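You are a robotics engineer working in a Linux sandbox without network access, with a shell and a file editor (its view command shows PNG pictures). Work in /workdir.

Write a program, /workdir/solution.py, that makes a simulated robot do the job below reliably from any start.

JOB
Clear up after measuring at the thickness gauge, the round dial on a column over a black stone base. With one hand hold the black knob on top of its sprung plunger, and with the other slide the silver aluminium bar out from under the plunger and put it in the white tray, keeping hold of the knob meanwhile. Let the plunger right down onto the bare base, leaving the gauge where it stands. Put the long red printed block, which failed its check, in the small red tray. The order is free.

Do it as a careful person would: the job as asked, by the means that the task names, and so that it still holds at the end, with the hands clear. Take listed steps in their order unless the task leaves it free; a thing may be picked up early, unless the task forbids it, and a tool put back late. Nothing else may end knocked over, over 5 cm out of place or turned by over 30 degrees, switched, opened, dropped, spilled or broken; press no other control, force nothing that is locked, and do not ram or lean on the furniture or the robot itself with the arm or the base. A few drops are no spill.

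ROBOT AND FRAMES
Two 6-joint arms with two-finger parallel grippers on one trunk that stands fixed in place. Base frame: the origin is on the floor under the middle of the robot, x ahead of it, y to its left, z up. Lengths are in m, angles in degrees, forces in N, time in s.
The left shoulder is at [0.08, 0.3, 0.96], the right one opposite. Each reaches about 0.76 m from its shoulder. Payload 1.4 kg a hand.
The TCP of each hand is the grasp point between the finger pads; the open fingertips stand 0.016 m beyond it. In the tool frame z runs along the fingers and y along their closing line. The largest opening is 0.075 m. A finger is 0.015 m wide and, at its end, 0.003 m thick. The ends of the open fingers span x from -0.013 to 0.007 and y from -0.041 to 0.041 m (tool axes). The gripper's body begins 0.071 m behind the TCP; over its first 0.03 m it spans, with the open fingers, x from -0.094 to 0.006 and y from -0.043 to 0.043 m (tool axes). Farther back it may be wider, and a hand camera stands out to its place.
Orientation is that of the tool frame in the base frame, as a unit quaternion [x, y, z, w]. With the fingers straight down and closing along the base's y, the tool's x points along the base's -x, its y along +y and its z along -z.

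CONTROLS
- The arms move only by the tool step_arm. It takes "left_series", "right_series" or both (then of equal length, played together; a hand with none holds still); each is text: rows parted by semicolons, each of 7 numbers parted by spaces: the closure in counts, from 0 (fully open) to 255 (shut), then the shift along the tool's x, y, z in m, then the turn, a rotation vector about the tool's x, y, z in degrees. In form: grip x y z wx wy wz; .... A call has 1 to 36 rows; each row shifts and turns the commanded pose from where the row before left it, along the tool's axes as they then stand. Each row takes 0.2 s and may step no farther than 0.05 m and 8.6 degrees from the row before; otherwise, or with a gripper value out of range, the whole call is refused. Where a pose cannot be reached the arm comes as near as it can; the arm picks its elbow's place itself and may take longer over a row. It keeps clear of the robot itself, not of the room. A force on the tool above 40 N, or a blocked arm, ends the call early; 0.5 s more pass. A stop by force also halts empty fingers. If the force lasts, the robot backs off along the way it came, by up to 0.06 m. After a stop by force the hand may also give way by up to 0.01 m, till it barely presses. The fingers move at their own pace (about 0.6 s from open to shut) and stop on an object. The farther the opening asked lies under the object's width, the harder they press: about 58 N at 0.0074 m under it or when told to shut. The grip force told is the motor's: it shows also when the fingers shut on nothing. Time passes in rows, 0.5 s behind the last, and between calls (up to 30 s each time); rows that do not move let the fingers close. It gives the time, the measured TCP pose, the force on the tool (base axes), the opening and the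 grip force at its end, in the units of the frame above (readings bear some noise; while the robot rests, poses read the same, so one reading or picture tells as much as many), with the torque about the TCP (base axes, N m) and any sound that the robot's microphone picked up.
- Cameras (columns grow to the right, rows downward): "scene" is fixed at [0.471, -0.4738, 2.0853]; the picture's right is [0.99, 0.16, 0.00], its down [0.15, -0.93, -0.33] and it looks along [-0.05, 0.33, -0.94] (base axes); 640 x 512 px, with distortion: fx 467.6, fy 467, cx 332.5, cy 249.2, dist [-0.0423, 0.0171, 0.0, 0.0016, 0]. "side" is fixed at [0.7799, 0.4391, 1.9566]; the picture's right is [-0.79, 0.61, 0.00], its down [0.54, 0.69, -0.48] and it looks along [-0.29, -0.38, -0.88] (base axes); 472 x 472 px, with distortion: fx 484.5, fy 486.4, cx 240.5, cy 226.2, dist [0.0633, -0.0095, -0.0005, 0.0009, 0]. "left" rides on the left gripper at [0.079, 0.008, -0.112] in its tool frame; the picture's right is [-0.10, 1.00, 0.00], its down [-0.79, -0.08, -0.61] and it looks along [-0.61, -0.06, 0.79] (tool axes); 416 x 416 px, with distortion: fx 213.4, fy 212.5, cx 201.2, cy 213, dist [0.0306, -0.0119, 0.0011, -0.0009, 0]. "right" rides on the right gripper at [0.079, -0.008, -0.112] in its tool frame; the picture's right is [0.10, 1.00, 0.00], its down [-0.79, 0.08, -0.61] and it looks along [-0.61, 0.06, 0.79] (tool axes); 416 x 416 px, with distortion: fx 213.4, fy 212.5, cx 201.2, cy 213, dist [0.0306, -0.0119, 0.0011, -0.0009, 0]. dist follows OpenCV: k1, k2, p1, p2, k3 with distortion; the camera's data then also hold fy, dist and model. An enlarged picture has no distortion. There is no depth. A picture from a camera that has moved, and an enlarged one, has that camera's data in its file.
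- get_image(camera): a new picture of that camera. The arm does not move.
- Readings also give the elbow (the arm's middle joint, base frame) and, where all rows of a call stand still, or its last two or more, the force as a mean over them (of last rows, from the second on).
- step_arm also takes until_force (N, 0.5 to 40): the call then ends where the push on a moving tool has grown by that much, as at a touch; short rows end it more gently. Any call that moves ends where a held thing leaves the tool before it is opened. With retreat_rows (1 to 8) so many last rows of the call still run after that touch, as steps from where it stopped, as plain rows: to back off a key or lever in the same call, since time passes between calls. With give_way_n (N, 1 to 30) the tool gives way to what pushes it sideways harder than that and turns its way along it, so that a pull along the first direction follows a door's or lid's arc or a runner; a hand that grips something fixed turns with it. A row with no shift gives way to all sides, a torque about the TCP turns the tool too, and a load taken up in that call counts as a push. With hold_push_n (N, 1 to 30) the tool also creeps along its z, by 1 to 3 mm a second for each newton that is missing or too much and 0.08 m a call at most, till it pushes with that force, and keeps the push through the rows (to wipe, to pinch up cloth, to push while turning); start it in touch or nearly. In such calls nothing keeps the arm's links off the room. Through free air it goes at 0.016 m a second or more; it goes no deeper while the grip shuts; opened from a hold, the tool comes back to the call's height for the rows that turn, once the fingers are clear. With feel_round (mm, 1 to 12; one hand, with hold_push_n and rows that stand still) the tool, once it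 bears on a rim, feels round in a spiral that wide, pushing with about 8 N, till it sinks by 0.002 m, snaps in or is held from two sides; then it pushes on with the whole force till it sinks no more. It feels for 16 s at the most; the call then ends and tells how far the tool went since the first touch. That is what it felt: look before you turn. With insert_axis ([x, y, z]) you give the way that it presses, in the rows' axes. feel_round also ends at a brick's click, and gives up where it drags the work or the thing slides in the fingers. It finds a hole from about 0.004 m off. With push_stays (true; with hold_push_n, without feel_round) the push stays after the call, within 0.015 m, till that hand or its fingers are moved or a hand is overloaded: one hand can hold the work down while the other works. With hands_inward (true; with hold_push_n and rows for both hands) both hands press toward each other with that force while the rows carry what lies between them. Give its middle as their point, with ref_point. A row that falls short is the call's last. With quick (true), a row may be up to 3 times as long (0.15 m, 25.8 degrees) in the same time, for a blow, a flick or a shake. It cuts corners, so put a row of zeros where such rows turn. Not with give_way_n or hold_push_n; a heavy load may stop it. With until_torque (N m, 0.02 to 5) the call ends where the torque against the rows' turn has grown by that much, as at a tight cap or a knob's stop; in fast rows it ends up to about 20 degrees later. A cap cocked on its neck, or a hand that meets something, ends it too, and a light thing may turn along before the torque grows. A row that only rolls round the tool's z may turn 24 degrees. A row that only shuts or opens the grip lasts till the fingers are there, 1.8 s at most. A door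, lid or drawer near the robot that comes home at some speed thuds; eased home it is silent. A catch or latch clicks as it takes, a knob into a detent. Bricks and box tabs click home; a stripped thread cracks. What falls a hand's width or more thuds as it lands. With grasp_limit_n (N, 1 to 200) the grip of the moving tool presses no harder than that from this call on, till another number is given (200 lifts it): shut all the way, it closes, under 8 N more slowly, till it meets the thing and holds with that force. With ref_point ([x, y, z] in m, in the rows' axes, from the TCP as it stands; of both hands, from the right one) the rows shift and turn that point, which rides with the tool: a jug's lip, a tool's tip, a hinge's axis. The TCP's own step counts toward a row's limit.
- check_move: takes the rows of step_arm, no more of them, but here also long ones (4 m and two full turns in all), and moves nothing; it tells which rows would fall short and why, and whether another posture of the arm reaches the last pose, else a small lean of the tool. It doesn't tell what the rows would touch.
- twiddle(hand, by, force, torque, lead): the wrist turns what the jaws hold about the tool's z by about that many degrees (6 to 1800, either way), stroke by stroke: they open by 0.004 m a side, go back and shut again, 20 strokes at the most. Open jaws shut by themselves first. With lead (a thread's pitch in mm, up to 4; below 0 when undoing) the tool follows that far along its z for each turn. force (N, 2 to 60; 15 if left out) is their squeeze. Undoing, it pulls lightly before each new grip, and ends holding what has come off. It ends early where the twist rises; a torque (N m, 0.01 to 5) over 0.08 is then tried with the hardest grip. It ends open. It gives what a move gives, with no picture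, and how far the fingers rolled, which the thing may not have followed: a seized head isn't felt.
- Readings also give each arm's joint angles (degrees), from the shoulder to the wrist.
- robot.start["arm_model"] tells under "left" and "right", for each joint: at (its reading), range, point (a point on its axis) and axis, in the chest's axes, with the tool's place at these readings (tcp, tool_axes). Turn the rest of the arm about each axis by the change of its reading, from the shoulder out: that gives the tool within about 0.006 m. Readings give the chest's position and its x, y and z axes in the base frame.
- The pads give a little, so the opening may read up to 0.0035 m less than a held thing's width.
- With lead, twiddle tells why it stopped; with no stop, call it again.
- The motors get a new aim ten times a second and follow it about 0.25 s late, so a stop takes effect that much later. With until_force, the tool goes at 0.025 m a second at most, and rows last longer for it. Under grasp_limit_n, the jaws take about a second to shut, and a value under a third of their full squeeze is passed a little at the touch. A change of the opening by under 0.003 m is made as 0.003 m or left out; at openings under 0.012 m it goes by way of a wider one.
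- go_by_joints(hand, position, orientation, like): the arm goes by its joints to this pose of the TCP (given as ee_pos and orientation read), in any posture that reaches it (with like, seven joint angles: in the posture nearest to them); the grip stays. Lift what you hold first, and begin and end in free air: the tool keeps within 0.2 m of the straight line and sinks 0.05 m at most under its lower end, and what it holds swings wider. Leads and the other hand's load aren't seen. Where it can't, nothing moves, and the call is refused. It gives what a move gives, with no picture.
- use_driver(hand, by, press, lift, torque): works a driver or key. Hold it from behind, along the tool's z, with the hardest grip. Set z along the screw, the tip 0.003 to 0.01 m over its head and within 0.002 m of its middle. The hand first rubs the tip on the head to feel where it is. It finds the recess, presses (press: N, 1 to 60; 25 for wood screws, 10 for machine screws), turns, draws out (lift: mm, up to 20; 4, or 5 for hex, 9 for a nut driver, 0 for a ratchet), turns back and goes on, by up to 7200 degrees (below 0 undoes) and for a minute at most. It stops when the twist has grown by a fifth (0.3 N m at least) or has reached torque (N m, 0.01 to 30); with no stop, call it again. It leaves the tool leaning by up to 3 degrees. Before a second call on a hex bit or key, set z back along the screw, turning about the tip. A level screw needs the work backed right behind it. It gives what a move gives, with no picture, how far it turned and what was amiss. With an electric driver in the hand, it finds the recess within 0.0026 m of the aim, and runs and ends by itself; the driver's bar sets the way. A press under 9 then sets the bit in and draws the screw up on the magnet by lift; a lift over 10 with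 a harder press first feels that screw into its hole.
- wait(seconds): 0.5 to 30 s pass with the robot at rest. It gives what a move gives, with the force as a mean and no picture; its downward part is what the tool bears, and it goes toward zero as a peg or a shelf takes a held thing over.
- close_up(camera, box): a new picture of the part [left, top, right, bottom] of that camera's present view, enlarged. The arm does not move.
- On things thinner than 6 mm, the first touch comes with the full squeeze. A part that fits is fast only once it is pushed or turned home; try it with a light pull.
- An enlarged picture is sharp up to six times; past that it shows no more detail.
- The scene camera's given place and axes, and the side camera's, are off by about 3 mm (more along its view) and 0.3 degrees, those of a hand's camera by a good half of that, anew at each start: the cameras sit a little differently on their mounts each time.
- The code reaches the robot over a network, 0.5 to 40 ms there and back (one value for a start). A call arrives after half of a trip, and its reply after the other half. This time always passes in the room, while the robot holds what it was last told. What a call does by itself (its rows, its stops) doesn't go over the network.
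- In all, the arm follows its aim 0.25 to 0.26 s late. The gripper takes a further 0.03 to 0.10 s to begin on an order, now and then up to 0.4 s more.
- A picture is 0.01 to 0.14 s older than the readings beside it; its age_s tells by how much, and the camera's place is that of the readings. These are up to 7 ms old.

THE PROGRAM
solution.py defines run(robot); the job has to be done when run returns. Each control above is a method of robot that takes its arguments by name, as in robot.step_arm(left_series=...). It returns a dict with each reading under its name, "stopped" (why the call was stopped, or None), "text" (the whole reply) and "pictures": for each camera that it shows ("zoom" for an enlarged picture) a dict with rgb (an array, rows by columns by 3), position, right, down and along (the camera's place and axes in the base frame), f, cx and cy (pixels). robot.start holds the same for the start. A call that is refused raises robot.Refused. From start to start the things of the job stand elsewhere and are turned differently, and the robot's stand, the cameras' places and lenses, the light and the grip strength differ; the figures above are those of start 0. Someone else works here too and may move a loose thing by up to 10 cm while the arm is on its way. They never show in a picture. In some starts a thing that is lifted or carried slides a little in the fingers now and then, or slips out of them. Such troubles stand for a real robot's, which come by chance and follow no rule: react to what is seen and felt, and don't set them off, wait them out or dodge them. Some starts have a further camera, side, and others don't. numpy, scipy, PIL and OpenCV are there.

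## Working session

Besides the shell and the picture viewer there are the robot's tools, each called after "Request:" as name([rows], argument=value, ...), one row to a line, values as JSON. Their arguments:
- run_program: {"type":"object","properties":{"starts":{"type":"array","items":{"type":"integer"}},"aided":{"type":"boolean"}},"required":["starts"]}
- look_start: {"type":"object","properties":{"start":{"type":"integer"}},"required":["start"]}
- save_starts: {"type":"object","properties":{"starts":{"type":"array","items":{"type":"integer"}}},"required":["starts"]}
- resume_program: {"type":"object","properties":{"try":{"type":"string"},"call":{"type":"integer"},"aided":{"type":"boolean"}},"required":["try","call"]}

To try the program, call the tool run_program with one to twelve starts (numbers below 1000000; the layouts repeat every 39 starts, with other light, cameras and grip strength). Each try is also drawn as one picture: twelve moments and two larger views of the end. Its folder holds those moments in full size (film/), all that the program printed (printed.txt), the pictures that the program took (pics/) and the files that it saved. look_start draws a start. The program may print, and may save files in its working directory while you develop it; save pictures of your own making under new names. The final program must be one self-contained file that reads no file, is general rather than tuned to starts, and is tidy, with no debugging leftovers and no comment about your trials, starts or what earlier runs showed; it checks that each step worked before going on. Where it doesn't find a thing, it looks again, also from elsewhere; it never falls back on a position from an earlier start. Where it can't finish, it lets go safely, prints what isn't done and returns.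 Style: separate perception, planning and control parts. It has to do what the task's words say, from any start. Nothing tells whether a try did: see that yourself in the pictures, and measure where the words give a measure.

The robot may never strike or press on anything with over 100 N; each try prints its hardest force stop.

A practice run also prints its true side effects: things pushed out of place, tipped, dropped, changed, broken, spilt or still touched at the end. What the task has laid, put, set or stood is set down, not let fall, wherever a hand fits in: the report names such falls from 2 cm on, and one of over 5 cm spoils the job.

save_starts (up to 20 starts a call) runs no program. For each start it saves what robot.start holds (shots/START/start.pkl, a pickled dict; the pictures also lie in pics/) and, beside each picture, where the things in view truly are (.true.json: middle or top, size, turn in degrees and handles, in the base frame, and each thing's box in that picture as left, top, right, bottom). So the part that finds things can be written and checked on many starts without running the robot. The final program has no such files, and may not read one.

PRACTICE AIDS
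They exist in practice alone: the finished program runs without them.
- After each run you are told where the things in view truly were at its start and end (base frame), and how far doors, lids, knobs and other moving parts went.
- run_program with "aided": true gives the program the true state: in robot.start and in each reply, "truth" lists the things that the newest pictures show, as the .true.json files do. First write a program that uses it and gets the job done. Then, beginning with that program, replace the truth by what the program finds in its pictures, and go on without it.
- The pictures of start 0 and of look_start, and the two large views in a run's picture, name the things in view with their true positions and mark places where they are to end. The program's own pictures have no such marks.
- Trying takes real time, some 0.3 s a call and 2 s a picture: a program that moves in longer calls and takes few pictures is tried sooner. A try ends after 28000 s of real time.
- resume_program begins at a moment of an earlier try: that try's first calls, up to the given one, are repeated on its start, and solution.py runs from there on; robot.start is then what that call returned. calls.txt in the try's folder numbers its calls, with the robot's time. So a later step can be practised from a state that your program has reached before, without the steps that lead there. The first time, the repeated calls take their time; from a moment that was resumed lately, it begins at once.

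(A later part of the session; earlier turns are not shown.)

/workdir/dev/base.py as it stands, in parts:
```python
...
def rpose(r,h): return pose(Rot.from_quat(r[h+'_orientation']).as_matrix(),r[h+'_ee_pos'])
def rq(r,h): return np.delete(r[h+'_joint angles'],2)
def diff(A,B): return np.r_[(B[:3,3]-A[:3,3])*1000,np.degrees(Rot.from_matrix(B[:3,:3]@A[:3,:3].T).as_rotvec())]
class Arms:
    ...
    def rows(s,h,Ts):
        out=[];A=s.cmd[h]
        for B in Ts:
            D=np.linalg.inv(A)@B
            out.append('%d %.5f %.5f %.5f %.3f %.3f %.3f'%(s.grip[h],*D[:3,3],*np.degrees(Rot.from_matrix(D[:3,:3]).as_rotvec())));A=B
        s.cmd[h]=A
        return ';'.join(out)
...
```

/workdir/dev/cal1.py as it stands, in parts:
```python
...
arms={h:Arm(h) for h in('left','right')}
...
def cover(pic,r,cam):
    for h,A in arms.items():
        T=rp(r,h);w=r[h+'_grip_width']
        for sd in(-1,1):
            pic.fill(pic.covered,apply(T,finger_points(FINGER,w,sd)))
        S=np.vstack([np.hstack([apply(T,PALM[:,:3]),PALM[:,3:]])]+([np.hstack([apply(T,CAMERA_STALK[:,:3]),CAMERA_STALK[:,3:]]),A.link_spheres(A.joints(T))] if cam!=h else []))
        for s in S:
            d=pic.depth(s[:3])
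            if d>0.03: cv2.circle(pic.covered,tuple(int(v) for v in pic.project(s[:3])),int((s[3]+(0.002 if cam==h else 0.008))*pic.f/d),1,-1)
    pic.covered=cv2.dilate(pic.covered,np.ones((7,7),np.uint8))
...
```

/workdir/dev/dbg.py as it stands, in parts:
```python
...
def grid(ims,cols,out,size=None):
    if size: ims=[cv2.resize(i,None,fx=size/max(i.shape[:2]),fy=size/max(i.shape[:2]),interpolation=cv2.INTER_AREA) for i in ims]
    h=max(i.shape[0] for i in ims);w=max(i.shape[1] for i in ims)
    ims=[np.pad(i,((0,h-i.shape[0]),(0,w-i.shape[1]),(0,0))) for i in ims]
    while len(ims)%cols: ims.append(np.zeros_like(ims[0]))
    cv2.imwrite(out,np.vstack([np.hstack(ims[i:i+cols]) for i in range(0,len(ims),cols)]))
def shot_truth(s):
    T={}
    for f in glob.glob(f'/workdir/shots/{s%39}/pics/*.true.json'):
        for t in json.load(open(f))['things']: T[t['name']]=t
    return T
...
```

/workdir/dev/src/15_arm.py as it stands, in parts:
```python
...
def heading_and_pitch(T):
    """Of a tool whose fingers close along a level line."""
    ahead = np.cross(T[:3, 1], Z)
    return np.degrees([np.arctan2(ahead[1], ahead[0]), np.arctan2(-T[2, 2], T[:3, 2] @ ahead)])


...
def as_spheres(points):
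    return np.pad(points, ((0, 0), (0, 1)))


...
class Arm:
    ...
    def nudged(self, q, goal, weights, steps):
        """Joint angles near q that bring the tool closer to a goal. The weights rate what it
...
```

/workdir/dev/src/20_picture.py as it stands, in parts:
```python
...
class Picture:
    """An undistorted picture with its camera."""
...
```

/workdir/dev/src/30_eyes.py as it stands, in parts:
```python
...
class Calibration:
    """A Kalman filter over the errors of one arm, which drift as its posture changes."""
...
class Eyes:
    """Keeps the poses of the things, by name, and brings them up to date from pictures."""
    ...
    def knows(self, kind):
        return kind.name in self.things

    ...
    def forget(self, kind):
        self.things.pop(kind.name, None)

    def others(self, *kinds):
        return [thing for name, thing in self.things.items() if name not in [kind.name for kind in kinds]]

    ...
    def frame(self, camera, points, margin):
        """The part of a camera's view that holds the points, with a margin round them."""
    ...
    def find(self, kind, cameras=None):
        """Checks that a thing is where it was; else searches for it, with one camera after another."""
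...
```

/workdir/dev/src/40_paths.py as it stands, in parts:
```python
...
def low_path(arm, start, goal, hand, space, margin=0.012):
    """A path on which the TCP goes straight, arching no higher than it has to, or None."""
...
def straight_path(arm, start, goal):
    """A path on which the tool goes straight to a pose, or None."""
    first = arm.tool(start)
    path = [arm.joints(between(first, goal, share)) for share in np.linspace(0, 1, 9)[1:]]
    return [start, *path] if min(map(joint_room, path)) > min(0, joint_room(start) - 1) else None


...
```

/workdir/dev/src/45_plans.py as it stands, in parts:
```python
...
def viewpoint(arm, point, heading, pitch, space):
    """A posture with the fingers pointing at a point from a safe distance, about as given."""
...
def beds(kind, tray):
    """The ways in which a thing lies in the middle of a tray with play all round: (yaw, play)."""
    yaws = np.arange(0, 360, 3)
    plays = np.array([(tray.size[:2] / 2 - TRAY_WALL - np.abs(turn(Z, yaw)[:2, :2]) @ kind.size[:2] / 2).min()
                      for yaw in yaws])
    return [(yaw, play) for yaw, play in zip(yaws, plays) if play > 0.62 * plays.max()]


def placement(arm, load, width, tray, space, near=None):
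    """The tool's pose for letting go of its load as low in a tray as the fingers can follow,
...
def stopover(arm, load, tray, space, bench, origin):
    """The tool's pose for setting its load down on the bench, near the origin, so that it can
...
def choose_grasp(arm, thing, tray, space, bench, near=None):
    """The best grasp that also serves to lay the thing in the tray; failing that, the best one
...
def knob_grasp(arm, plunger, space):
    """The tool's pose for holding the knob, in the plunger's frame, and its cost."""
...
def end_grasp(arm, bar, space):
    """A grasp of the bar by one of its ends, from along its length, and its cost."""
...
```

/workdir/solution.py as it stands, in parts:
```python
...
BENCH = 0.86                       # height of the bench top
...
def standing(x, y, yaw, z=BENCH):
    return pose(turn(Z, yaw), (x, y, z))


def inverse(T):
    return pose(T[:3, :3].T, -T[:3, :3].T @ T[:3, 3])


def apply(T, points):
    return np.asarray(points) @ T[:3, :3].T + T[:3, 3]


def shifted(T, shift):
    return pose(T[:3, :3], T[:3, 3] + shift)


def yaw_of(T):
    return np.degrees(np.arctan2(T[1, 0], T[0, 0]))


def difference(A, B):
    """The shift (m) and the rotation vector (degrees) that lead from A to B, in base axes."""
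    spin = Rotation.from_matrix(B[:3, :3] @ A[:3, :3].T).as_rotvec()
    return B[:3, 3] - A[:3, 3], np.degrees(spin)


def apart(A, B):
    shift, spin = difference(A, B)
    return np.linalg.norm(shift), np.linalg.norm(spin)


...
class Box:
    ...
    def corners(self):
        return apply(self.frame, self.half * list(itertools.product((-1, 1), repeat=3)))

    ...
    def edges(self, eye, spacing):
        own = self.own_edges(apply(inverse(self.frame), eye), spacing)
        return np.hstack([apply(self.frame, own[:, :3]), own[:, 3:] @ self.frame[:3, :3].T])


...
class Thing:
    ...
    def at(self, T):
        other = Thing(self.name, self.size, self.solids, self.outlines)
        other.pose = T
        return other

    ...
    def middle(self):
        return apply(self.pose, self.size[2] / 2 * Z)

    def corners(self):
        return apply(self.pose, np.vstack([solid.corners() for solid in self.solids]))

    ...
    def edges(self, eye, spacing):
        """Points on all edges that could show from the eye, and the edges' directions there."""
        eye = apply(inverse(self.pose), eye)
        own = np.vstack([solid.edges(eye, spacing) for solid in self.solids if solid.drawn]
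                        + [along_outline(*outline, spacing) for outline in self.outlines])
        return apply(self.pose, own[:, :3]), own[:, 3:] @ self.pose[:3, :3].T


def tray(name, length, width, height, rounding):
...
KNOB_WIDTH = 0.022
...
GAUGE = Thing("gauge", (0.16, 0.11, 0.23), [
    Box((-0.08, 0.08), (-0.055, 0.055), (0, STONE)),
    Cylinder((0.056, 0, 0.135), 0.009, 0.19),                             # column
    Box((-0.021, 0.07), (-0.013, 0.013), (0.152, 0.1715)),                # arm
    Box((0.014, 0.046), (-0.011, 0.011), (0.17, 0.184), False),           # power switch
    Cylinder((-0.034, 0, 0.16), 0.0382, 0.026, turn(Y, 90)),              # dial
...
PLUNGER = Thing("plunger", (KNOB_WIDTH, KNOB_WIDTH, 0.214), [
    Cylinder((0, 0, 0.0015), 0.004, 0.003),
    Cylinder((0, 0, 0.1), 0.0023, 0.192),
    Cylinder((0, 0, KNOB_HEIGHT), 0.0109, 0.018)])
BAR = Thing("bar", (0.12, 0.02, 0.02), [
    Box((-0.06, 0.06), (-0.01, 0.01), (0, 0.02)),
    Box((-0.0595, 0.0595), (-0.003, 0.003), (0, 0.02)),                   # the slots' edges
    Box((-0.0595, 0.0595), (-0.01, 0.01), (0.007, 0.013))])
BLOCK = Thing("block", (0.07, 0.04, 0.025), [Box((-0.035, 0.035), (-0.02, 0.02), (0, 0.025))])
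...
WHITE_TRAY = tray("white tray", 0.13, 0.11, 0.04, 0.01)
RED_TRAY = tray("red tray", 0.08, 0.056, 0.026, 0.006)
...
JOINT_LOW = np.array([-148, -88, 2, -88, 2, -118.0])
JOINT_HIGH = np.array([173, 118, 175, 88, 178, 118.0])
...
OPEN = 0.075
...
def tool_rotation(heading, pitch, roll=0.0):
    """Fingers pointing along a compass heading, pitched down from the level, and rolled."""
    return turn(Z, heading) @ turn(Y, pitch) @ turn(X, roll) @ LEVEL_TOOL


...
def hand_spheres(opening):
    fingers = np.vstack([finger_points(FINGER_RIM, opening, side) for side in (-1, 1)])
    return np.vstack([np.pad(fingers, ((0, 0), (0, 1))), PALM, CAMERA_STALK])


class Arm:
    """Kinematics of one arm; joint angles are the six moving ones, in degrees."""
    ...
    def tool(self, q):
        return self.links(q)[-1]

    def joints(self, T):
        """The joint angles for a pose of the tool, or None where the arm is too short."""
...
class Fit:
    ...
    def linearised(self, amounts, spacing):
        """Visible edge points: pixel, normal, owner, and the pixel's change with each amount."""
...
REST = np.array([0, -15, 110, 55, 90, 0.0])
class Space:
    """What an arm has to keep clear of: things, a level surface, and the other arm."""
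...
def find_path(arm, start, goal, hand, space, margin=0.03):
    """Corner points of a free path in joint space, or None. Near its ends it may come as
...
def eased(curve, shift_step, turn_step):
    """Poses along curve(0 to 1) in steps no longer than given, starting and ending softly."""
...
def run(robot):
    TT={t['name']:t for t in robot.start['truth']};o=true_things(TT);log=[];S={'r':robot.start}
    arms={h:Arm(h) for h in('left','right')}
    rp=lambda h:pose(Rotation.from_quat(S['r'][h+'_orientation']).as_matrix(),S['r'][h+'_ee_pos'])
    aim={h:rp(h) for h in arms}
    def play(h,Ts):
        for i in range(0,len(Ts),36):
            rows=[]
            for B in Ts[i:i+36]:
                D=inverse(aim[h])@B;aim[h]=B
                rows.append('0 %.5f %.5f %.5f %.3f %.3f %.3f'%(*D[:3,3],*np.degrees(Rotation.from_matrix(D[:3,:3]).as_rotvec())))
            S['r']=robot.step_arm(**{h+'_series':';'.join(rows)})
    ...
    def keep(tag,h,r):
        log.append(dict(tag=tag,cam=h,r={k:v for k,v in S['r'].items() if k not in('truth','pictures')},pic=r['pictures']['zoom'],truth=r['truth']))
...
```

```bash
cd /workdir/dev; export OMP_NUM_THREADS=1 OPENBLAS_NUM_THREADS=1
cat > src/50_control.py <<'E'
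# ======================================================================================
# Control: moving the arms and working the fingers
# ======================================================================================

ROWS_PER_CALL = 36
TRAVEL, CARRY, CREEP = 0.04, 0.02, 0.008                       # paces, in m a row
FRICTION_LAG = np.array([0.2, 0.55, 0.45, 0.35, 0.28, 0.28])   # degrees that a joint trails by
FINE_STEPS = np.array([0.5, 0.2, 0.4, 0.6, 0.6, 0.6])          # the shoulder sticks: spare it
READING_WEIGHTS = np.diag([1 / 0.0001] * 3 + [1 / 0.07] * 3)


class Setback(Exception):
    """A step did not work out."""


def strictness(T, along, across, up, angle=1.5):
    """Weights for missing a pose, from what may be missed along the hand's heading, along its
    closing line and upward (m), and in angle (degrees)."""
    axes = np.array([np.cross(T[:3, 1], Z) / along, T[:3, 1] / across, Z / up])
    return np.block([[axes, np.zeros((3, 3))], [np.zeros((3, 3)), np.eye(3) / angle]])


class Hand:
    """One arm with its gripper. Poses are true ones, as far as the calibration knows them."""

    def __init__(self, rig, side):
        self.rig, self.side = rig, side
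        self.nominal = Arm(side)
        self.read()
        self.first_pose = self.read_pose
        self.calibration = Calibration(side, self.joints)
        self.closure, self.load = 0, None                      # load: a thing, in the tool frame
        self.restart()

    def read(self):
        readings = self.rig.readings
        rotation = Rotation.from_quat(readings[self.side + "_orientation"]).as_matrix()
        self.read_pose = pose(rotation, readings[self.side + "_ee_pos"])
        rounded = np.delete(readings[self.side + "_joint angles"], 2)
        self.joints = self.nominal.nudged(rounded, self.read_pose, READING_WEIGHTS, np.full(6, 0.1))
        self.opening = readings[self.side + "_grip_width"]

    def restart(self):
        """Takes the place where the arm stands for the one that it was told."""
        self.aim, self.sag, self.way = self.read_pose, np.zeros(6), np.zeros(6)

    @property
    def arm(self):
        return self.calibration.arm

    @property
    def pose(self):
        return self.arm.tool(self.joints)

    @property
    def held(self):
        return self.load.at(self.pose @ self.load.pose)

    def shape(self):
        """Spheres round the hand and its load, in the tool frame."""
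        spheres = hand_spheres(self.opening)
        return np.vstack([spheres, as_spheres(self.load.edges(Z, 0.008)[0])]) if self.load else spheres

    def spheres(self):
        return self.arm.spheres(self.joints, self.shape())

    def send(self, aims, **options):
        rows = []
        for aim in aims:
            step, self.aim = inverse(self.aim) @ aim, aim
            spin = np.degrees(Rotation.from_matrix(step[:3, :3]).as_rotvec())
            rows.append("%d %.5f %.5f %.5f %.3f %.3f %.3f" % (self.closure, *step[:3, 3], *spin))
        for first in range(0, len(rows), ROWS_PER_CALL):
            series = {self.side + "_series": ";".join(rows[first:first + ROWS_PER_CALL])}
            stopped = self.rig.step(**series, **options)
            if stopped:
                self.restart()
                raise Setback(f"the {self.side} arm was stopped: {stopped}")

    def follow(self, postures):
        """Goes through postures. Each joint is told to go farther than it is meant to, by its
        friction and by what it was last seen to sag."""
        orders, last = [], self.joints
        for q in postures:
            turning = np.abs(q - last) > 0.04
            self.way, last = np.where(turning, np.sign(q - last), self.way), np.where(turning, q, last)
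            orders.append(np.clip(q + self.sag + FRICTION_LAG * self.way, JOINT_LOW, JOINT_HIGH))
        self.send([self.nominal.tool(order) for order in orders + orders[-1:]])
        self.sag = orders[-1] - self.joints - FRICTION_LAG * self.way

    def move(self, path, pace):
        if path is None:
            raise Setback(f"the {self.side} arm has no free way")
        self.follow(eased(self.arm, path, pace))

    def glide(self, goal, pace=CREEP):
        self.move(straight_path(self.arm, self.joints, goal), pace)

    def miss(self, goal, weights):
        return np.abs(weights @ np.concatenate(difference(self.pose, goal))).max()

    def settle(self, goal, weights, tries=6):
        """Corrects the pose in small steps until it is within the weights of the goal."""
        for _ in range(tries):
            if self.miss(goal, weights) <= 1:
                break
            self.follow([self.arm.nudged(self.joints, goal, weights, FINE_STEPS)])

    def open(self, opening=OPEN):
        self.closure, self.load = int(round(255 * (1 - min(opening / OPEN, 1)))), None
        self.send([self.aim] * 2)

    def shut(self, force):
        self.closure = 255
        self.send([self.aim] * 3, grasp_limit_n=force)

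    def grips(self, width, slack=0.004):
        return self.closure == 255 and -0.005 < self.opening - width < slack


class Rig:
    """The robot with its latest readings."""

    def __init__(self, robot):
        self.robot, self.readings = robot, robot.start
        self.hands = {side: Hand(self, side) for side in ("left", "right")}

    def other(self, hand):
        return self.hands["left" if hand.side == "right" else "right"]

    def step(self, **arguments):
        """Calls step_arm; gives why it was stopped, if it was."""
        try:
            self.readings = self.robot.step_arm(**arguments)
        except self.robot.Refused as refusal:
            return str(refusal)
        for hand in self.hands.values():
            hand.read()
        return self.readings["stopped"]


E
cat > src/60_job.py <<'E'
# ======================================================================================
# The job
# ======================================================================================

FIRM_GRIP, KNOB_GRIP = 40, 20      # N


def lies_in(thing, tray):
    """Whether a thing lies flat on the floor of a tray."""
    own = apply(inverse(tray.pose), thing.corners())
    return (np.abs(own[:, :2]) < tray.size[:2] / 2 + 0.002).all() and own[:, 2].max() < thing.size[2] + 0.009


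class Job:
    def __init__(self, robot):
        self.rig = Rig(robot)
        self.eyes = Eyes(self.rig)
        self.left, self.right = self.rig.hands["left"], self.rig.hands["right"]

    # ---- getting about

    def space(self, hand, *ignored):
        things = self.eyes.others(*ignored)
        if self.eyes.knows(GAUGE):
            things.append(BACK_OF_BENCH.at(self.eyes[GAUGE].pose))
        return Space(things, self.rig.other(hand).spheres())

    def travel(self, hand, q):
        """Goes to a posture clear of everything; with a load, as low as it can."""
        if q is None:
            raise Setback(f"the {hand.side} arm does not reach that far")
        way = (hand.arm, hand.joints, q, hand.shape(), self.space(hand))
        if hand.load:
            hand.move(low_path(*way) or find_path(*way, 0.012), CARRY)
        else:
            hand.move(find_path(*way) or find_path(*way, 0.012), TRAVEL)

    def park(self, hand, swing=0):
        self.travel(hand, REST + (swing, 0, 0, 0, 0, 0))

    def locate(self, kind):
        """Finds a thing from above; if need be, with the free arms out of the way."""
        for swing in (None, 0, -45):
            for hand in self.rig.hands.values():
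                if swing is not None and hand.closure < 255:
                    self.park(hand, swing)
            if self.eyes.find(kind):
                return self.eyes[kind]
        raise Setback(f"the {kind.name} is not to be seen")

    def look(self, hand, *kinds, spread=0.002):
        if not self.eyes.look(hand, *kinds, spread=spread):
            raise Setback(f"the {kinds[0].name} is not where it was")

    def view(self, hand, point, T, *kinds):
        """Looks at things from a distance, with the hand turned about as in the pose T."""
        self.travel(hand, viewpoint(hand.arm, point, *heading_and_pitch(T), self.space(hand)))
        self.look(hand, *kinds, spread=0.003)

    def align(self, hand, wanted, tolerances, *kinds):
        """Looks and corrects until the hand is seen to be at the pose that wanted() gives."""
        for _ in range(5):
            weights = strictness(wanted(), *tolerances)
            if apart(hand.pose, wanted())[0] > 0.008:
                hand.glide(wanted())
            hand.settle(wanted(), 1.4 * weights)
            self.look(hand, *kinds, spread=0.001)
            if hand.miss(wanted(), weights) <= 1:
                return

    # ---- picking and placing

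    def pick(self, hand, kind, tray):
        """Takes a thing off the bench."""
        def choose(near=None):
            grasp = choose_grasp(hand.arm, self.eyes[kind], self.eyes[tray], self.space(hand, kind),
                                 self.eyes[GAUGE].pose, near)
            if grasp is None:
                raise Setback(f"the {kind.name} cannot be reached")
            return grasp

        def over(height):
            return shifted(self.eyes[kind].pose @ grasp.tool, height * Z)

        grasp = choose()
        self.view(hand, self.eyes[kind].middle, over(0), kind)
        grasp = choose(near=over(0))
        hand.open(grasp.opening)
        self.travel(hand, hand.arm.joints(over(GRIP_DEPTH + HOVER)))
        across = np.clip((grasp.opening - grasp.width) / 6, 0.0008, 0.002)
        self.align(hand, lambda: over(GRIP_DEPTH + HOVER), (0.003, across, 0.003), kind)
        hand.glide(over(0))
        hand.settle(over(0), strictness(over(0), 0.003, 2 * across, 0.0015), tries=3)
        if abs(hand.pose[2, 3] - over(0)[2, 3]) > 0.005:
            raise Setback(f"the fingers did not come down beside the {kind.name}")
        self.take(hand, kind, grasp.width)
        hand.glide(shifted(hand.pose, 0.025 * Z))
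        self.check_load(hand, grasp.width)

    def take(self, hand, kind, width):
        hand.shut(FIRM_GRIP)
        if not hand.grips(width):
            raise Setback(f"the {kind.name} is not between the fingers")
        load = self.eyes[kind].at(inverse(hand.pose) @ self.eyes[kind].pose)
        hand.load = load.at(shifted(load.pose, -load.middle[1] * Y))
        self.eyes.forget(kind)

    def check_load(self, hand, width):
        if not hand.grips(width):
            raise Setback(f"the {hand.load.name} has slipped out of the fingers")

    def let_go(self, hand, width):
        self.eyes.keep(hand.held)
        hand.open(width + LET_GO)
        hand.glide(shifted(hand.pose, 0.035 * Z))

    def lay(self, hand, tray):
        """Lays the load in a tray; False if this grasp does not serve for that."""
        width = hand.opening
        kind = hand.load

        def goal():
            nonlocal near
            near, cost = placement(hand.arm, hand.load, width + 0.001, self.eyes[tray], self.space(hand), near)
            if near is None:
                raise Setback(f"the {kind.name} cannot be laid in the {tray.name}")
            return near

        def over(height):
            T = goal()
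            return shifted(T, (BENCH + tray.size[2] + height - kind.at(T @ hand.load.pose).corners()[:, 2].min()) * Z)

        near, cost = placement(hand.arm, hand.load, width + 0.001, self.eyes[tray], self.space(hand))
        if cost > 6:
            return False
        self.travel(hand, hand.arm.joints(over(2 * HOVER)))
        self.check_load(hand, width)
        self.look(hand, tray, spread=0.003)
        play = max(play for _, play in beds(kind, self.eyes[tray]))
        self.align(hand, lambda: over(HOVER), (play / 3, play / 2, 0.003), tray)
        T = goal()
        hand.glide(T)
        hand.settle(T, strictness(T, play / 1.5, play, 0.002), tries=2)
        self.check_load(hand, width)
        if hand.pose[2, 3] > T[2, 3] + 0.006:
            raise Setback(f"the {kind.name} did not go down into the {tray.name}")
        self.let_go(hand, width)
        return True

    def stop_over(self, hand, tray):
        """Sets the load down on the bench where it can be taken anew."""
        T, _ = stopover(hand.arm, hand.load, self.eyes[tray], self.space(hand), self.eyes[GAUGE].pose, hand.held.middle)
        if T is None:
            raise Setback(f"the {tray.name} cannot be reached")
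        width = hand.opening
        self.travel(hand, hand.arm.joints(shifted(T, 0.025 * Z)))
        hand.glide(shifted(T, -0.006 * Z))
        self.let_go(hand, width)

    def put(self, hand, kind, tray):
        for _ in range(3):
            if not hand.load:
                self.locate(tray)
                self.locate(kind)
                self.pick(hand, kind, tray)
            if self.lay(hand, tray):
                return
            self.stop_over(hand, tray)
            self.eyes.keep(kind.at(standing(*self.eyes[kind].middle[:2], yaw_of(self.eyes[kind].pose))))

    # ---- the gauge

    def hold_knob(self, hand):
        def knob(back=0.0):
            T = self.eyes[PLUNGER].pose @ grip
            return shifted(T, -back * T[:3, 2])

        grip, _ = knob_grasp(hand.arm, self.eyes[PLUNGER], self.space(hand, PLUNGER))
        hand.open()
        gauge = self.eyes[GAUGE]
        self.view(hand, gauge.middle + 0.02 * Z, pose(tool_rotation(heading_and_pitch(knob())[0], 42)), GAUGE, PLUNGER, BAR)
        self.travel(hand, hand.arm.joints(knob(0.045)))
        self.look(hand, PLUNGER, GAUGE)
        self.align(hand, knob, (0.003, 0.001, 0.002), PLUNGER, GAUGE)
        hand.shut(KNOB_GRIP)
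        if not hand.grips(KNOB_WIDTH):
            raise Setback("the knob is not between the fingers")

    def move_plunger(self, hand, by, tries):
        goal = shifted(hand.pose, by * Z)
        hand.glide(goal, 0.004)
        hand.settle(goal, strictness(goal, 0.003, 0.002, 0.002), tries)

    def slide_bar_out(self, hand):
        def end(back=0.0):
            T = self.eyes[BAR].pose @ grasp.tool
            return shifted(T, -back * np.cross(T[:3, 1], Z))

        grasp, _ = end_grasp(hand.arm, self.eyes[BAR], self.space(hand, BAR))
        self.view(hand, end()[:3, 3], end(), GAUGE, BAR, PLUNGER)
        grasp, _ = end_grasp(hand.arm, self.eyes[BAR], self.space(hand, BAR))
        hand.open(grasp.opening)
        self.travel(hand, hand.arm.joints(shifted(end(0.035), 0.01 * Z)))
        self.look(hand, GAUGE, BAR, PLUNGER)
        self.align(hand, end, (0.002, 0.0015, 0.002), GAUGE, BAR, PLUNGER)
        return grasp, end

    def run(self):
        for hand in (self.right, self.left):
            hand.move([hand.joints, REST + (hand.joints[0], 0, 0, 0, 0, 0)], TRAVEL)
        for kind in (GAUGE, RED_TRAY, WHITE_TRAY, BLOCK):
            self.locate(kind)
        self.put(self.right, BLOCK, RED_TRAY)
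        self.park(self.right)
        self.locate(WHITE_TRAY)
        self.hold_knob(self.right)
        hand = self.left
        grasp, end = self.slide_bar_out(hand)
        first = end()
        out = -np.cross(first[:3, 1], Z)
        start = self.right.pose
        self.move_plunger(self.right, KNOB_LIFT, 4)
        self.take(hand, BAR, 0.02)
        hand.glide(shifted(first, 0.031 * out))
        self.eyes.keep(hand.held)
        hand.open(grasp.opening)
        hand.glide(first)
        self.look(hand, GAUGE, BAR, PLUNGER)
        hand.settle(first, strictness(first, 0.002, 0.0015, 0.002))
        self.take(hand, BAR, 0.02)
        hand.glide(shifted(first, 0.04 * out))
        hand.glide(shifted(first, 0.06 * out + 0.018 * Z))
        self.lay(hand, WHITE_TRAY)
        self.park(hand)
        hand = self.right
        self.move_plunger(hand, start[2, 3] - 0.0235 - hand.pose[2, 3], 1)
        hand.open()
        hand.glide(shifted(hand.pose, -0.05 * hand.pose[:3, 2]), CARRY)
        self.park(hand)


def run(robot):
    Job(robot).run()
E
cat > hooks.py <<'E'


# ---------------- dev hooks
import pickle,time,traceback
np.set_printoptions(precision=4,suppress=True,linewidth=200)
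_L={'follow':[],'fits':[],'pic':None,'n':0,'rig':None,'truth':None}
def _wrap(cls,name,after=None,before=None):
    old=getattr(cls,name)
    def new(self,*a,**k):
        if before: before(self,*a,**k)
        r=old(self,*a,**k)
        if after: after(self,r,*a,**k)
        return r
    setattr(cls,name,new)
def _t(): return '%6.1f'%_L['rig'].readings['t']
def _nm(a): return ','.join(getattr(x,'name',getattr(x,'side','')) for x in a if hasattr(x,'name') or hasattr(x,'side'))
def _rig(self,r,robot): _L['rig']=self
_wrap(Rig,'__init__',_rig)
def _step(self,r,**k):
    ex=[f'{a}: {b}' for a,b in self.readings.items() if a=='stopped' and b or 'reach' in a or 'sound' in a or 'hear' in a]
    if r or ex: print(_t(),'  !!',r,ex)
_wrap(Rig,'step',_step)
def _fol(self,r,post):
    _L['follow'].append((self.side,_L['rig'].readings['t'],np.array(post),self.joints,self.way,self.sag,self.closure,_L['rig'].readings[self.side+'_contact_force']))
_wrap(Hand,'follow',_fol)
def _set0(self,*a,**k): _L['n']=len(_L['follow']);_L['m']=difference(self.pose,a[0])[0]
def _set(self,r,goal,w,*a,**k):
    print(_t(),'   settle',self.side[0],len(_L['follow'])-_L['n'],np.round(1000*_L['m'],1),'->',np.round(1000*difference(self.pose,goal)[0],1),'%.1f'%self.miss(goal,w))
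_wrap(Hand,'settle',_set,_set0)
def _grip(self,r,*a): print(_t(),'   grip',self.side[0],a,'%.1f'%(1000*self.opening),_L['rig'].readings[self.side+'_grip_force'])
_wrap(Hand,'shut',_grip)
def _sol(self,r,*a):
    p=self.picture;_L['last']=r
    uv=r.linearised(r.amounts,4)[0]
    im=p.rgb[:,:,::-1].copy();im[p.covered>0]=(im[p.covered>0]*0.8+np.array([50,20,0])).astype(np.uint8)
    for u,v in uv: cv2.circle(im,(int(u*16),int(v*16)),10,(0,255,0),-1,cv2.LINE_AA,4)
    k=len(_L['fits']);cv2.putText(im,f'{k} {_t()} {r.things[0].name} {r.support[0]:.2f}',(4,16),0,0.55,(255,0,255),2)
    cv2.imwrite(f'fit{k:03d}.jpg',im)
    _L['fits'].append(dict(t=_L['rig'].readings['t'],rgb=cv2.imencode('.png',p.rgb)[1],cov=cv2.imencode('.png',p.covered)[1],eye=p.eye,axes=p.axes,f=p.f,centre=p.centre,start=[(t.name,t.pose) for t in self.start],end=[(t.name,t.pose) for t in r.things],fr=[(g.members,g.pivot,g.twists) for g in self.freedoms],bl=[(t.name,t.pose) for t in self.blockers],support=r.support,seen=r.seen))
_wrap(Fit,'solved',_sol)
def _lk0(self,hand,*a,**k): _L['p0']=hand.pose
def _lk(self,r,hand,*kinds,**k):
    F=_L['last'];sh,sp=difference(_L['p0'],hand.pose)
    print(_t(),f'  look#{len(_L["fits"])-1}',hand.side[0],_nm(kinds),r,np.round(F.support,2),F.seen,'corr',np.round(sh*1000,1),np.round(sp,1),'own',np.round(F.amounts[:-6],1))
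_wrap(Eyes,'look',_lk,_lk0)
def _ex(self,r,cam,things,spread): print(_t(),f'  examine#{len(_L["fits"])-1}',cam,things[0].name,'%.2f'%r[1],np.round(r[0][0].middle,3),'%.0f'%yaw_of(r[0][0].pose),np.round(_L['last'].support,2))
_wrap(Eyes,'examine',_ex)
def _mm(self,r,hand): print(_t(),'  mount',hand.side,'%.2f'%_L['last'].score,None if hand.calibration.mount is None else np.round(1000*hand.calibration.mount[:3,3],1))
_wrap(Eyes,'measure_mount',_mm)
for _n in [n for n in vars(Job) if not n.startswith('_') and n not in('space','travel','look','check_load','run')]:
    _wrap(Job,_n,None,(lambda n:lambda self,*a,**k:print(_t(),n,_nm(a)))(_n))
_si=Setback.__init__
def _sb(self,*a): print(_t(),'SETBACK',*a);Exception.__init__(self,*a)
Setback.__init__=_sb
_run=run
def run(robot):
    t=time.time()
    try: _run(robot)
    except Exception: traceback.print_exc(file=__import__('sys').stdout)
    finally:
        pickle.dump({k:_L[k] for k in('follow','fits')},open('log.pkl','wb'));print('real %.0f s, cpu %.0f'%(time.time()-t,time.process_time()))
E
cat > mk.sh <<'E'
#!/bin/bash
cd /workdir/dev; if [ "$1" = final ]; then cat src/*.py > ../solution.py; else cat src/*.py hooks.py > ../solution.py; fi; python -c "import ast;ast.parse(open('/workdir/solution.py').read())"; wc -l ../solution.py
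E
chmod +x mk.sh; ./mk.sh
```

```text
1641 ../solution.py
```

Request:
run_program(starts=[8], aided=true)

```text
start 8: the program ran to its end; ended at 45 s after 42 calls; force stops 0; side effects: rough block is still touched; picture: runs/007_start8/film.png
truly, at the start (base frame, m): thickness gauge lifting knob middle [0.497, 0.03, 1.087], slid to 0.0195 (shut 0.0, open 0.04); profile offcut middle [0.502, 0.04, 0.91], turned -90.0 degrees; flake tray middle [0.586, 0.23, 0.88], turned -61.0 degrees; rough printed block middle [0.529, -0.163, 0.872], turned 106.0 degrees; red parts tray middle [0.586, -0.379, 0.873], turned -69.0 degrees; thickness gauge middle [0.53, 0.03, 0.975], turned -90.0 degrees; thickness gauge zero button middle [0.48, 0.03, 1.003], slid to -0.0 (shut 0.0, open 0.003); assembly bench prints drawer middle [0.646, -0.42, 0.745], slid to 0.0 (shut 0.0, open 0.33); assembly bench fittings drawer middle [0.646, 0.13, 0.745], slid to 0.0 (shut 0.0, open 0.33); thickness gauge power switch middle [0.56, 0.03, 1.037], turned to -12.0 degrees (shut -12.0, open 12.0); printed gear middle [0.76, 0.32, 0.869], turned -90.0 degrees; ribbon roll middle [0.78, -0.29, 0.881], turned -90.0 degrees; battery cell middle [0.765, -0.41, 0.869], turned -90.0 degrees; ribbon roll middle [0.78, -0.2, 0.881], turned -90.0 degrees; printed knob middle [0.75, -0.12, 0.871], turned -90.0 degrees; printed housing middle [0.78, 0.41, 0.869], turned -90.0 degrees
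truly, at the end (base frame, m): thickness gauge lifting knob middle [0.497, 0.03, 1.087], slid to 0.0195 (shut 0.0, open 0.04); profile offcut middle [0.502, 0.04, 0.91], turned -90.0 degrees; flake tray middle [0.586, 0.23, 0.88], turned -61.0 degrees; rough printed block middle [0.591, -0.385, 0.897], turned 20.0 degrees; red parts tray middle [0.587, -0.381, 0.877], turned -69.0 degrees; assembly bench prints drawer middle [0.646, -0.42, 0.745], slid to 0.0 (shut 0.0, open 0.33); battery cell middle [0.765, -0.41, 0.869], turned -90.0 degrees; ribbon roll middle [0.78, -0.29, 0.881], turned -90.0 degrees; battery cell middle [0.765, -0.5, 0.869], turned -90.0 degrees; battery cell middle [0.82, -0.41, 0.869], turned -90.0 degrees; ribbon roll middle [0.78, -0.2, 0.881], turned -90.0 degrees; battery cell middle [0.82, -0.5, 0.869], turned -90.0 degrees; thickness gauge zero button middle [0.48, 0.03, 1.003], slid to -0.0 (shut 0.0, open 0.003); printed knob middle [0.75, -0.12, 0.871], turned -90.0 degrees; hex key middle [0.74, -0.68, 0.862], turned -90.0 degrees; thickness gauge middle [0.53, 0.03, 0.975], turned -90.0 degrees
truly, parts that move: thickness gauge lifting knob slides from 0 (shut) to 40 (open) mm: 19.5 at the start, 19.5 to 19.5 on the way, 19.5 at the end; thickness gauge zero button slides from 0 (shut) to 3 (open) mm: -0 at the start, -0 to -0 on the way, -0 at the end; assembly bench prints drawer slides from 0 (shut) to 330 (open) mm: 0 at the start, 0 to 0 on the way, 0 at the end; assembly bench fittings drawer slides from 0 (shut) to 330 (open) mm: 0 at the start, 0 to 0 on the way, 0 at the end; thickness gauge power switch turns from -12 (shut) to 12 (open) degrees: -12 at the start, -12 to -12 on the way, -12 at the end; first printed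 roller bearing slides from 0 (shut) to 6 (open) mm: 0 at the start, 0 to 0 on the way, 0 at the end; second printed roller bearing slides from 0 (shut) to 6 (open) mm: 0 at the start, 0 to 0 on the way, 0 at the end
y 0.54 [ 0.59  -0.377  0.873] -69 [0.54]
   4.2   examine#7 scene red tray 0.54 [ 0.59  -0.377  0.873] -69 [0.54]
   4.2   examine#8 scene red tray 0.52 [ 0.59  -0.377  0.873] -69 [0.52]
   4.2   examine#9 scene red tray 0.53 [ 0.591 -0.377  0.873] -69 [0.53]
   4.2   examine#10 scene red tray 0.26 [ 0.574 -0.373  0.873] 21 [0.26]
   4.2   examine#11 scene red tray 0.10 [0.95  0.191 0.873] 89 [0.31]
   4.2   examine#12 scene red tray 0.07 [ 0.619 -0.398  0.873] -10 [0.07]
   4.2 locate block
   4.2   examine#13 scene block 0.66 [ 0.534 -0.164  0.872] 16 [0.66]
   4.2 pick right,block,red tray
   4.2 view right,block
  19.3   mount right 0.81 [-0.6  0.5  0.7]
  19.3   look#15 r block True [0.86] [213] corr [-0.2 -3.2  3.9] [ 1.1  0.7 -1.7] own [-0.   0.   0.5]
  22.7 align right,block
  24.5    settle r 2 [ 1.1 -0.3  2.2] -> [1.1 0.2 1.8] 0.8
  24.5   look#16 r block True [0.85] [304] corr [-0.4  1.1 -1.7] [ 0.   0.2 -0. ] own [-0.  -0.1  0. ]
  25.7    settle r 1 [ 1.5 -0.9  3.5] -> [-1.6  0.8  1.1] 0.8
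  25.7   look#17 r block True [0.84] [336] corr [-0.6  1.8 -0.2] [ 0.1 -0.   0.2] own [ 0.2 -0.6 -0.2]
  27.6    settle r 0 [1.9 0.1 0. ] -> [1.9 0.1 0. ] 0.6
  27.6 take right,block
  29.5    grip r (40,) 39.1 38.1
  31.4 lay right,red tray
  38.0   look#18 r red tray True [0.61 0.87] [313 107] corr [3.7 7.3 3.8] [ 0.3 -1.9  0.3] own [ 0.2  0.5  0.   0.  -0.   0.3  0.1 -0.5  0.2]
  38.0 align right,red tray
  41.2    settle r 1 [-1.3 -0.1  4. ] -> [ 0.7  0.8 -1.8] 0.9
  41.2   look#19 r red tray True [0.64 0.87] [306 125] corr [ 0.3  0.3 -2.2] [0.  0.4 0.2] own [ 0.   0.   0.  -0.   0.  -0.1 -0.1 -0.  -0.1]
  45.4    settle r 2 [-4.1  3.9 -9.9] -> [-3.6  1.  -7.8] 3.9
  45.4 SETBACK the block did not go down into the red tray
Traceback (most recent call last):
  File "solution.py", line 1638, in run
    try: _run(robot)
         ~~~~^^^^^^^
  File "solution.py", line 1580, in run
    Job(robot).run()
    ~~~~~~~~~~~~~~^^
  File "solution.py", line 1550, in run
    self.put(self.right, BLOCK, RED_TRAY)
    ~~~~~~~~^^^^^^^^^^^^^^^^^^^^^^^^^^^^^
  File "solution.py", line 1591, in new
    r=old(self,*a,**k)
  File "solution.py", line 1503, in put
    if self.lay(hand, tray):
       ~~~~~~~~^^^^^^^^^^^^
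  File "solution.py", line 1591, in new
    r=old(self,*a,**k)
  File "solution.py", line 1483, in lay
    raise Setback(f"the {kind.name} did not go down into the {tray.name}")
<run_path>.Setback: the block did not go down into the red tray
real 149 s, cpu 16
```

```bash
cd /workdir/runs/007_start8; ls; head -20 printed.txt; cat calls.txt | head -50 | cut -c1-150; cat > /workdir/dev/fv.py <<'E'
import sys,cv2,numpy as np,glob
sys.path.insert(0,'/workdir/dev')
d=sys.argv[1];size=int(sys.argv[2]);ks=sys.argv[3:]
d=sorted(glob.glob('/workdir/runs/'+d+'*'))[-1]
ims=[cv2.imread(f'{d}/fit{int(k):03d}.jpg') for k in ks]
ims=[cv2.resize(i,None,fx=size/i.shape[0],fy=size/i.shape[0],interpolation=cv2.INTER_AREA) for i in ims]
cols=max(1,1500//max(i.shape[1] for i in ims));w=max(i.shape[1] for i in ims)
ims=[np.pad(i,((0,size-i.shape[0]),(0,w-i.shape[1]),(0,0))) for i in ims];cols=min(cols,len(ims))
while len(ims)%cols: ims.append(0*ims[0])
cv2.imwrite('/workdir/view/a.png',np.vstack([np.hstack(ims[i:i+cols]) for i in range(0,len(ims),cols)]))
E
python /workdir/dev/fv.py 007 370 14 15 17 18 19 6
```

```text
calls.txt
film
film.png
fit000.jpg
fit001.jpg
fit002.jpg
fit003.jpg
fit004.jpg
fit005.jpg
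fit006.jpg
fit007.jpg
fit008.jpg
fit009.jpg
fit010.jpg
fit011.jpg
fit012.jpg
fit013.jpg
fit014.jpg
fit015.jpg
fit016.jpg
fit017.jpg
fit018.jpg
fit019.jpg
log.pkl
pics
printed.txt
solution.py
   4.2 locate gauge
   4.2   examine#0 scene gauge 0.71 [0.534 0.029 0.975] -0 [0.71 0.69 0.69]
   4.2 locate red tray
   4.2   examine#1 scene red tray 0.54 [ 0.59  -0.377  0.873] -69 [0.54]
   4.2   examine#2 scene red tray 0.25 [ 0.538 -0.163  0.873] 16 [0.25]
   4.2   examine#3 scene red tray 0.56 [ 0.591 -0.379  0.873] -69 [0.56]
   4.2 locate white tray
   4.2   examine#4 scene white tray 0.75 [0.591 0.228 0.88 ] 29 [0.75]
   4.2 locate block
   4.2   examine#5 scene block 0.65 [ 0.534 -0.164  0.872] 16 [0.65]
   4.2 put right,block,red tray
   4.2 locate red tray
   4.2   examine#6 scene red tray 0.54 [ 0.59  -0.377  0.873] -69 [0.54]
   4.2   examine#7 scene red tray 0.54 [ 0.59  -0.377  0.873] -69 [0.54]
   4.2   examine#8 scene red tray 0.52 [ 0.59  -0.377  0.873] -69 [0.52]
   4.2   examine#9 scene red tray 0.53 [ 0.591 -0.377  0.873] -69 [0.53]
   4.2   examine#10 scene red tray 0.26 [ 0.574 -0.373  0.873] 21 [0.26]
   4.2   examine#11 scene red tray 0.10 [0.95  0.191 0.873] 89 [0.31]
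   4.2   examine#12 scene red tray 0.07 [ 0.619 -0.398  0.873] -10 [0.07]
   4.2 locate block
1 2.1 s step_arm
2 4.2 s step_arm
3 4.3 s close_up
4 6.5 s close_up
5 7.0 s close_up
6 8.2 s close_up
7 8.5 s close_up
8 8.8 s close_up
9 9.1 s close_up
10 10.8 s close_up
11 11.2 s close_up
12 12.1 s close_up
13 12.3 s close_up
14 12.6 s close_up
15 14.1 s close_up
16 14.4 s close_up
17 14.7 s close_up
18 15.1 s close_up
19 15.4 s close_up
20 15.8 s close_up
21 16.1 s close_up
22 19.3 s step_arm
23 19.3 s close_up
24 19.4 s close_up
25 21.2 s step_arm
26 22.7 s step_arm
27 23.6 s step_arm
28 24.5 s step_arm
29 24.6 s close_up
30 25.7 s step_arm
31 25.7 s close_up
32 27.6 s step_arm
33 29.5 s step_arm
34 31.4 s step_arm
35 38.0 s step_arm
36 38.0 s close_up
37 40.2 s step_arm
38 41.2 s step_arm
39 41.2 s close_up
40 43.6 s step_arm
41 44.5 s step_arm
42 45.4 s step_arm
```

View /workdir/view/a.png

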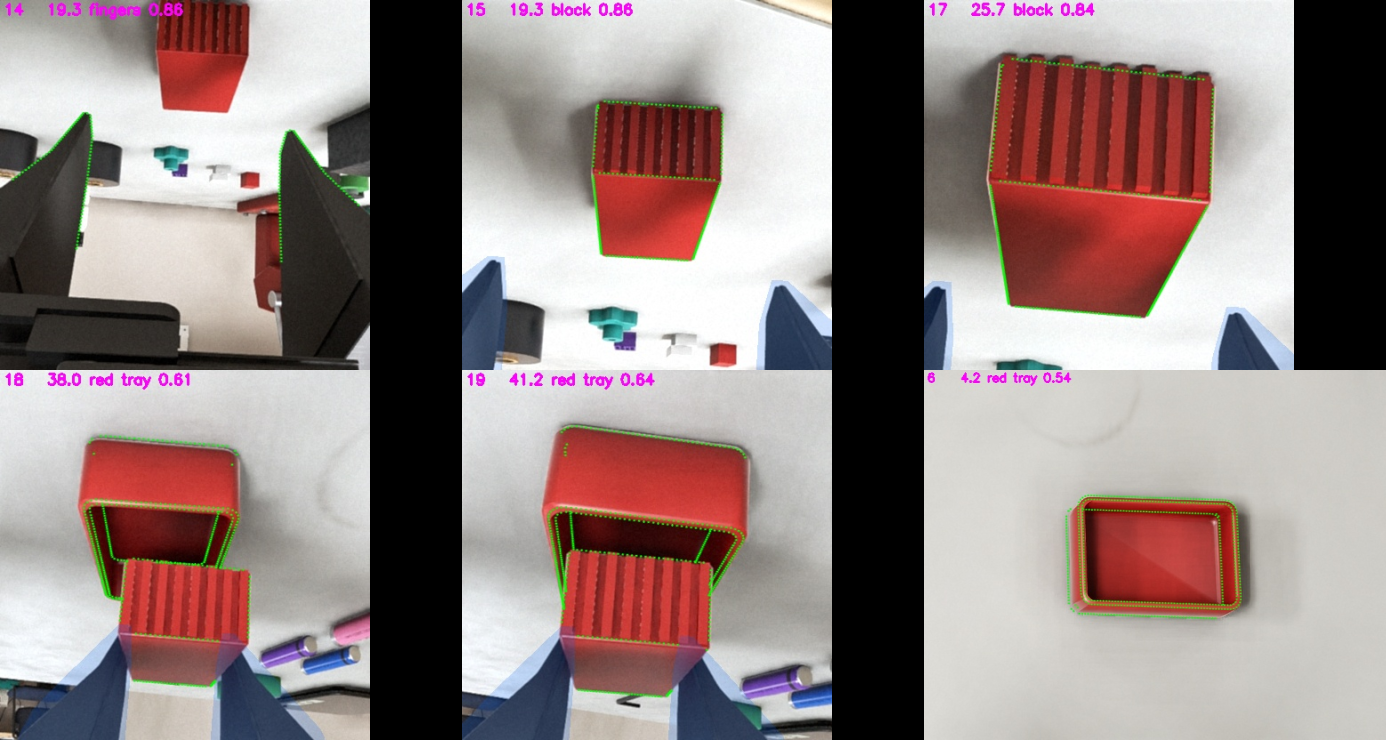

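```bash
cd /workdir/dev; export OMP_NUM_THREADS=1 OPENBLAS_NUM_THREADS=1
cat > fl.py <<'E'
from cal1 import *
d=sorted(glob.glob('/workdir/runs/'+sys.argv[1]+'*'))[-1];L=pickle.load(open(d+'/log.pkl','rb'));last={}
t0,t1=map(float,sys.argv[2:4]) if len(sys.argv)>2 else (0,1e9)
np.set_printoptions(formatter={'float':lambda v:'%5.2f'%v})
for side,t,post,q,way,sag,cl,F in L['follow']:
    if t0<=t<=t1:
        A=arms[side]
        print(side[0],t,len(post),'want',np.clip(post[-1]-last.get(side,q),-9.9,9.9),'err',q-post[-1],'lag',sag+FRICTION_LAG*way,'mm',np.round(1000*difference(A.tool(post[-1]),A.tool(q))[0]).astype(int))
    last[side]=q
E
python fl.py 007
```

```text
r 2.1 7 want [-0.01  0.04 -0.00  0.09  0.16 -0.10] err [ 0.01 -0.04  0.00 -0.09 -0.16  0.10] lag [-0.01 -0.51  0.45 -0.26 -0.12  0.18] mm [0 1 0]
l 4.2 7 want [ 0.20 -0.35  0.16  0.07  0.44  0.06] err [-0.20  0.35 -0.16 -0.07 -0.44 -0.06] lag [ 0.20 -0.90  0.61 -0.28  0.16  0.34] mm [ 1  0 -1]
r 19.3 8 want [ 9.90  9.90 -0.94 -9.90  0.13 -0.13] err [-0.04 -0.10  0.12 -0.12  0.33 -0.35] lag [ 0.23  0.69 -0.58 -0.14  0.11 -0.02] mm [ 0 -1  0]
r 22.7 4 want [ 0.52  9.90 -8.43 -3.20 -0.73 -1.98] err [ 0.02  0.21 -0.00  0.22 -0.08  0.25] lag [ 0.21  0.48 -0.57 -0.36 -0.37 -0.27] mm [-1  0 -2]
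r 23.6 1 want [-0.04 -0.05 -0.14 -0.11  0.04 -0.07] err [ 0.07  0.04 -0.68  0.05  0.22 -0.09] lag [ 0.14 -0.66  0.11 -0.41 -0.03 -0.18] mm [3 1 4]
r 24.5 1 want [ 0.00  0.04  0.26  0.31 -0.03 -0.01] err [ 0.02 -0.08  0.53 -0.15  0.02 -0.05] lag [ 0.12 -0.58  0.48  0.45 -0.05 -0.14] mm [-2 -1 -2]
r 25.7 1 want [-0.12 -0.09 -0.21 -0.13  0.02 -0.04] err [-0.20  0.09 -0.08 -0.14 -0.15 -0.10] lag [-0.08 -0.67 -0.33 -0.11  0.10 -0.04] mm [ 1 -1  0]
r 27.6 5 want [-0.15  1.42  3.02 -4.46  0.00 -0.06] err [ 0.03 -0.12 -0.05  0.63 -0.02  0.08] lag [-0.11  0.55  0.62 -0.74  0.12 -0.12] mm [-2  0  0]
r 31.4 6 want [ 0.03 -1.94 -3.10  5.04  0.07 -0.01] err [-0.04  0.40  0.28 -0.10  0.07 -0.01] lag [-0.07 -0.94 -0.56  0.05  0.05 -0.10] mm [-1 -1 -5]
r 38.0 28 want [-9.90  9.90 -9.90  9.90  9.90  9.90] err [ 0.04 -0.76  0.39 -0.15 -0.76 -0.10] lag [-0.10  0.91 -0.95  0.20  0.81  0.55] mm [0 2 4]
r 40.2 5 want [-1.06  1.75  0.28 -0.30  0.58 -1.65] err [ 0.04  0.64 -0.27 -0.21  0.11 -0.04] lag [-0.15  0.27  0.22 -0.29  0.71  0.03] mm [ 1  0 -4]
r 41.2 1 want [ 0.03 -0.15 -0.16  0.39  0.11 -0.02] err [-0.07  0.22 -1.31  1.37  0.11  0.13] lag [-0.08 -1.05  0.63 -0.96  0.60 -0.10] mm [-1 -1  4]
r 43.6 6 want [ 0.01 -1.78  7.61 -6.58 -0.11  0.42] err [-0.01 -0.48 -0.68 -0.42  1.42  0.11] lag [-0.07 -0.57  2.21 -1.24 -1.38  0.35] mm [ 4 -4 10]
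r 44.5 1 want [ 0.23  0.27  0.68  0.39 -0.54 -0.02] err [ 0.12 -0.46 -0.00 -0.87  0.79  0.03] lag [ 0.22  0.99  2.22  0.33 -2.17  0.32] mm [ 4 -1  6]
r 45.4 1 want [ 0.02  0.24  0.61  0.35 -0.46 -0.02] err [ 0.07 -0.77  0.69 -1.37  0.64  0.04] lag [ 0.14  1.76  1.53  1.70 -2.81  0.28] mm [ 3 -1  5]
```

```bash
cd /workdir/dev; export OMP_NUM_THREADS=1 OPENBLAS_NUM_THREADS=1
cat >> dbg.py <<'E'
KINDS={k.name:k for k in(GAUGE,PLUNGER,BAR,BLOCK,WHITE_TRAY,RED_TRAY,FINGERS)}
def runlog(n):
    d=sorted(glob.glob('/workdir/runs/'+n+'*'))[-1];return pickle.load(open(d+'/log.pkl','rb'))
def fitpic(e):
    p=Picture(dict(rgb=cv2.imdecode(e['rgb'],1),position=e['eye'],right=e['axes'][0],down=e['axes'][1],along=e['axes'][2],f=e['f'],cx=e['centre'][0]+.5,cy=e['centre'][1]+.5));p.covered=cv2.imdecode(e['cov'],0);return p
th_=lambda l:[KINDS[n].at(T) for n,T in l]
def gam(im,g=0.6): return (255*(im/255.)**g).astype(np.uint8)
E
python - <<'E'
from dbg import *
L=runlog('007');ims=[]
for k,sl in((19,np.s_[40:330,70:350]),(18,np.s_[60:300,70:300])):
    p=fitpic(L['fits'][k]);ims.append(cv2.resize(gam(p.rgb[:,:,::-1])[sl],(740,760),interpolation=cv2.INTER_CUBIC))
grid(ims,2,'../view/a.png')
T=shot_truth(8)
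for n in('red parts tray','rough printed block','flake tray','profile offcut'): print(T[n])
E
```

```text
{'name': 'red parts tray', 'centre': [0.586, -0.379, 0.873], 'size': [0.08, 0.056, 0.026], 'yaw': -69.0, 'tilt': 0, 'foot_top_z': [0.86, 0.886]}
{'name': 'rough printed block', 'centre': [0.529, -0.163, 0.872], 'size': [0.04, 0.07, 0.025], 'yaw': 106.0, 'tilt': 0, 'foot_top_z': [0.86, 0.885]}
{'name': 'flake tray', 'centre': [0.586, 0.23, 0.88], 'size': [0.11, 0.13, 0.04], 'yaw': -61.0, 'tilt': 0, 'foot_top_z': [0.86, 0.9], 'box': [52, 283, 193, 364]}
{'name': 'profile offcut', 'centre': [0.502, 0.04, 0.91], 'size': [0.12, 0.02, 0.02], 'yaw': -90.0, 'tilt': 0, 'foot_top_z': [0.9, 0.92]}
```

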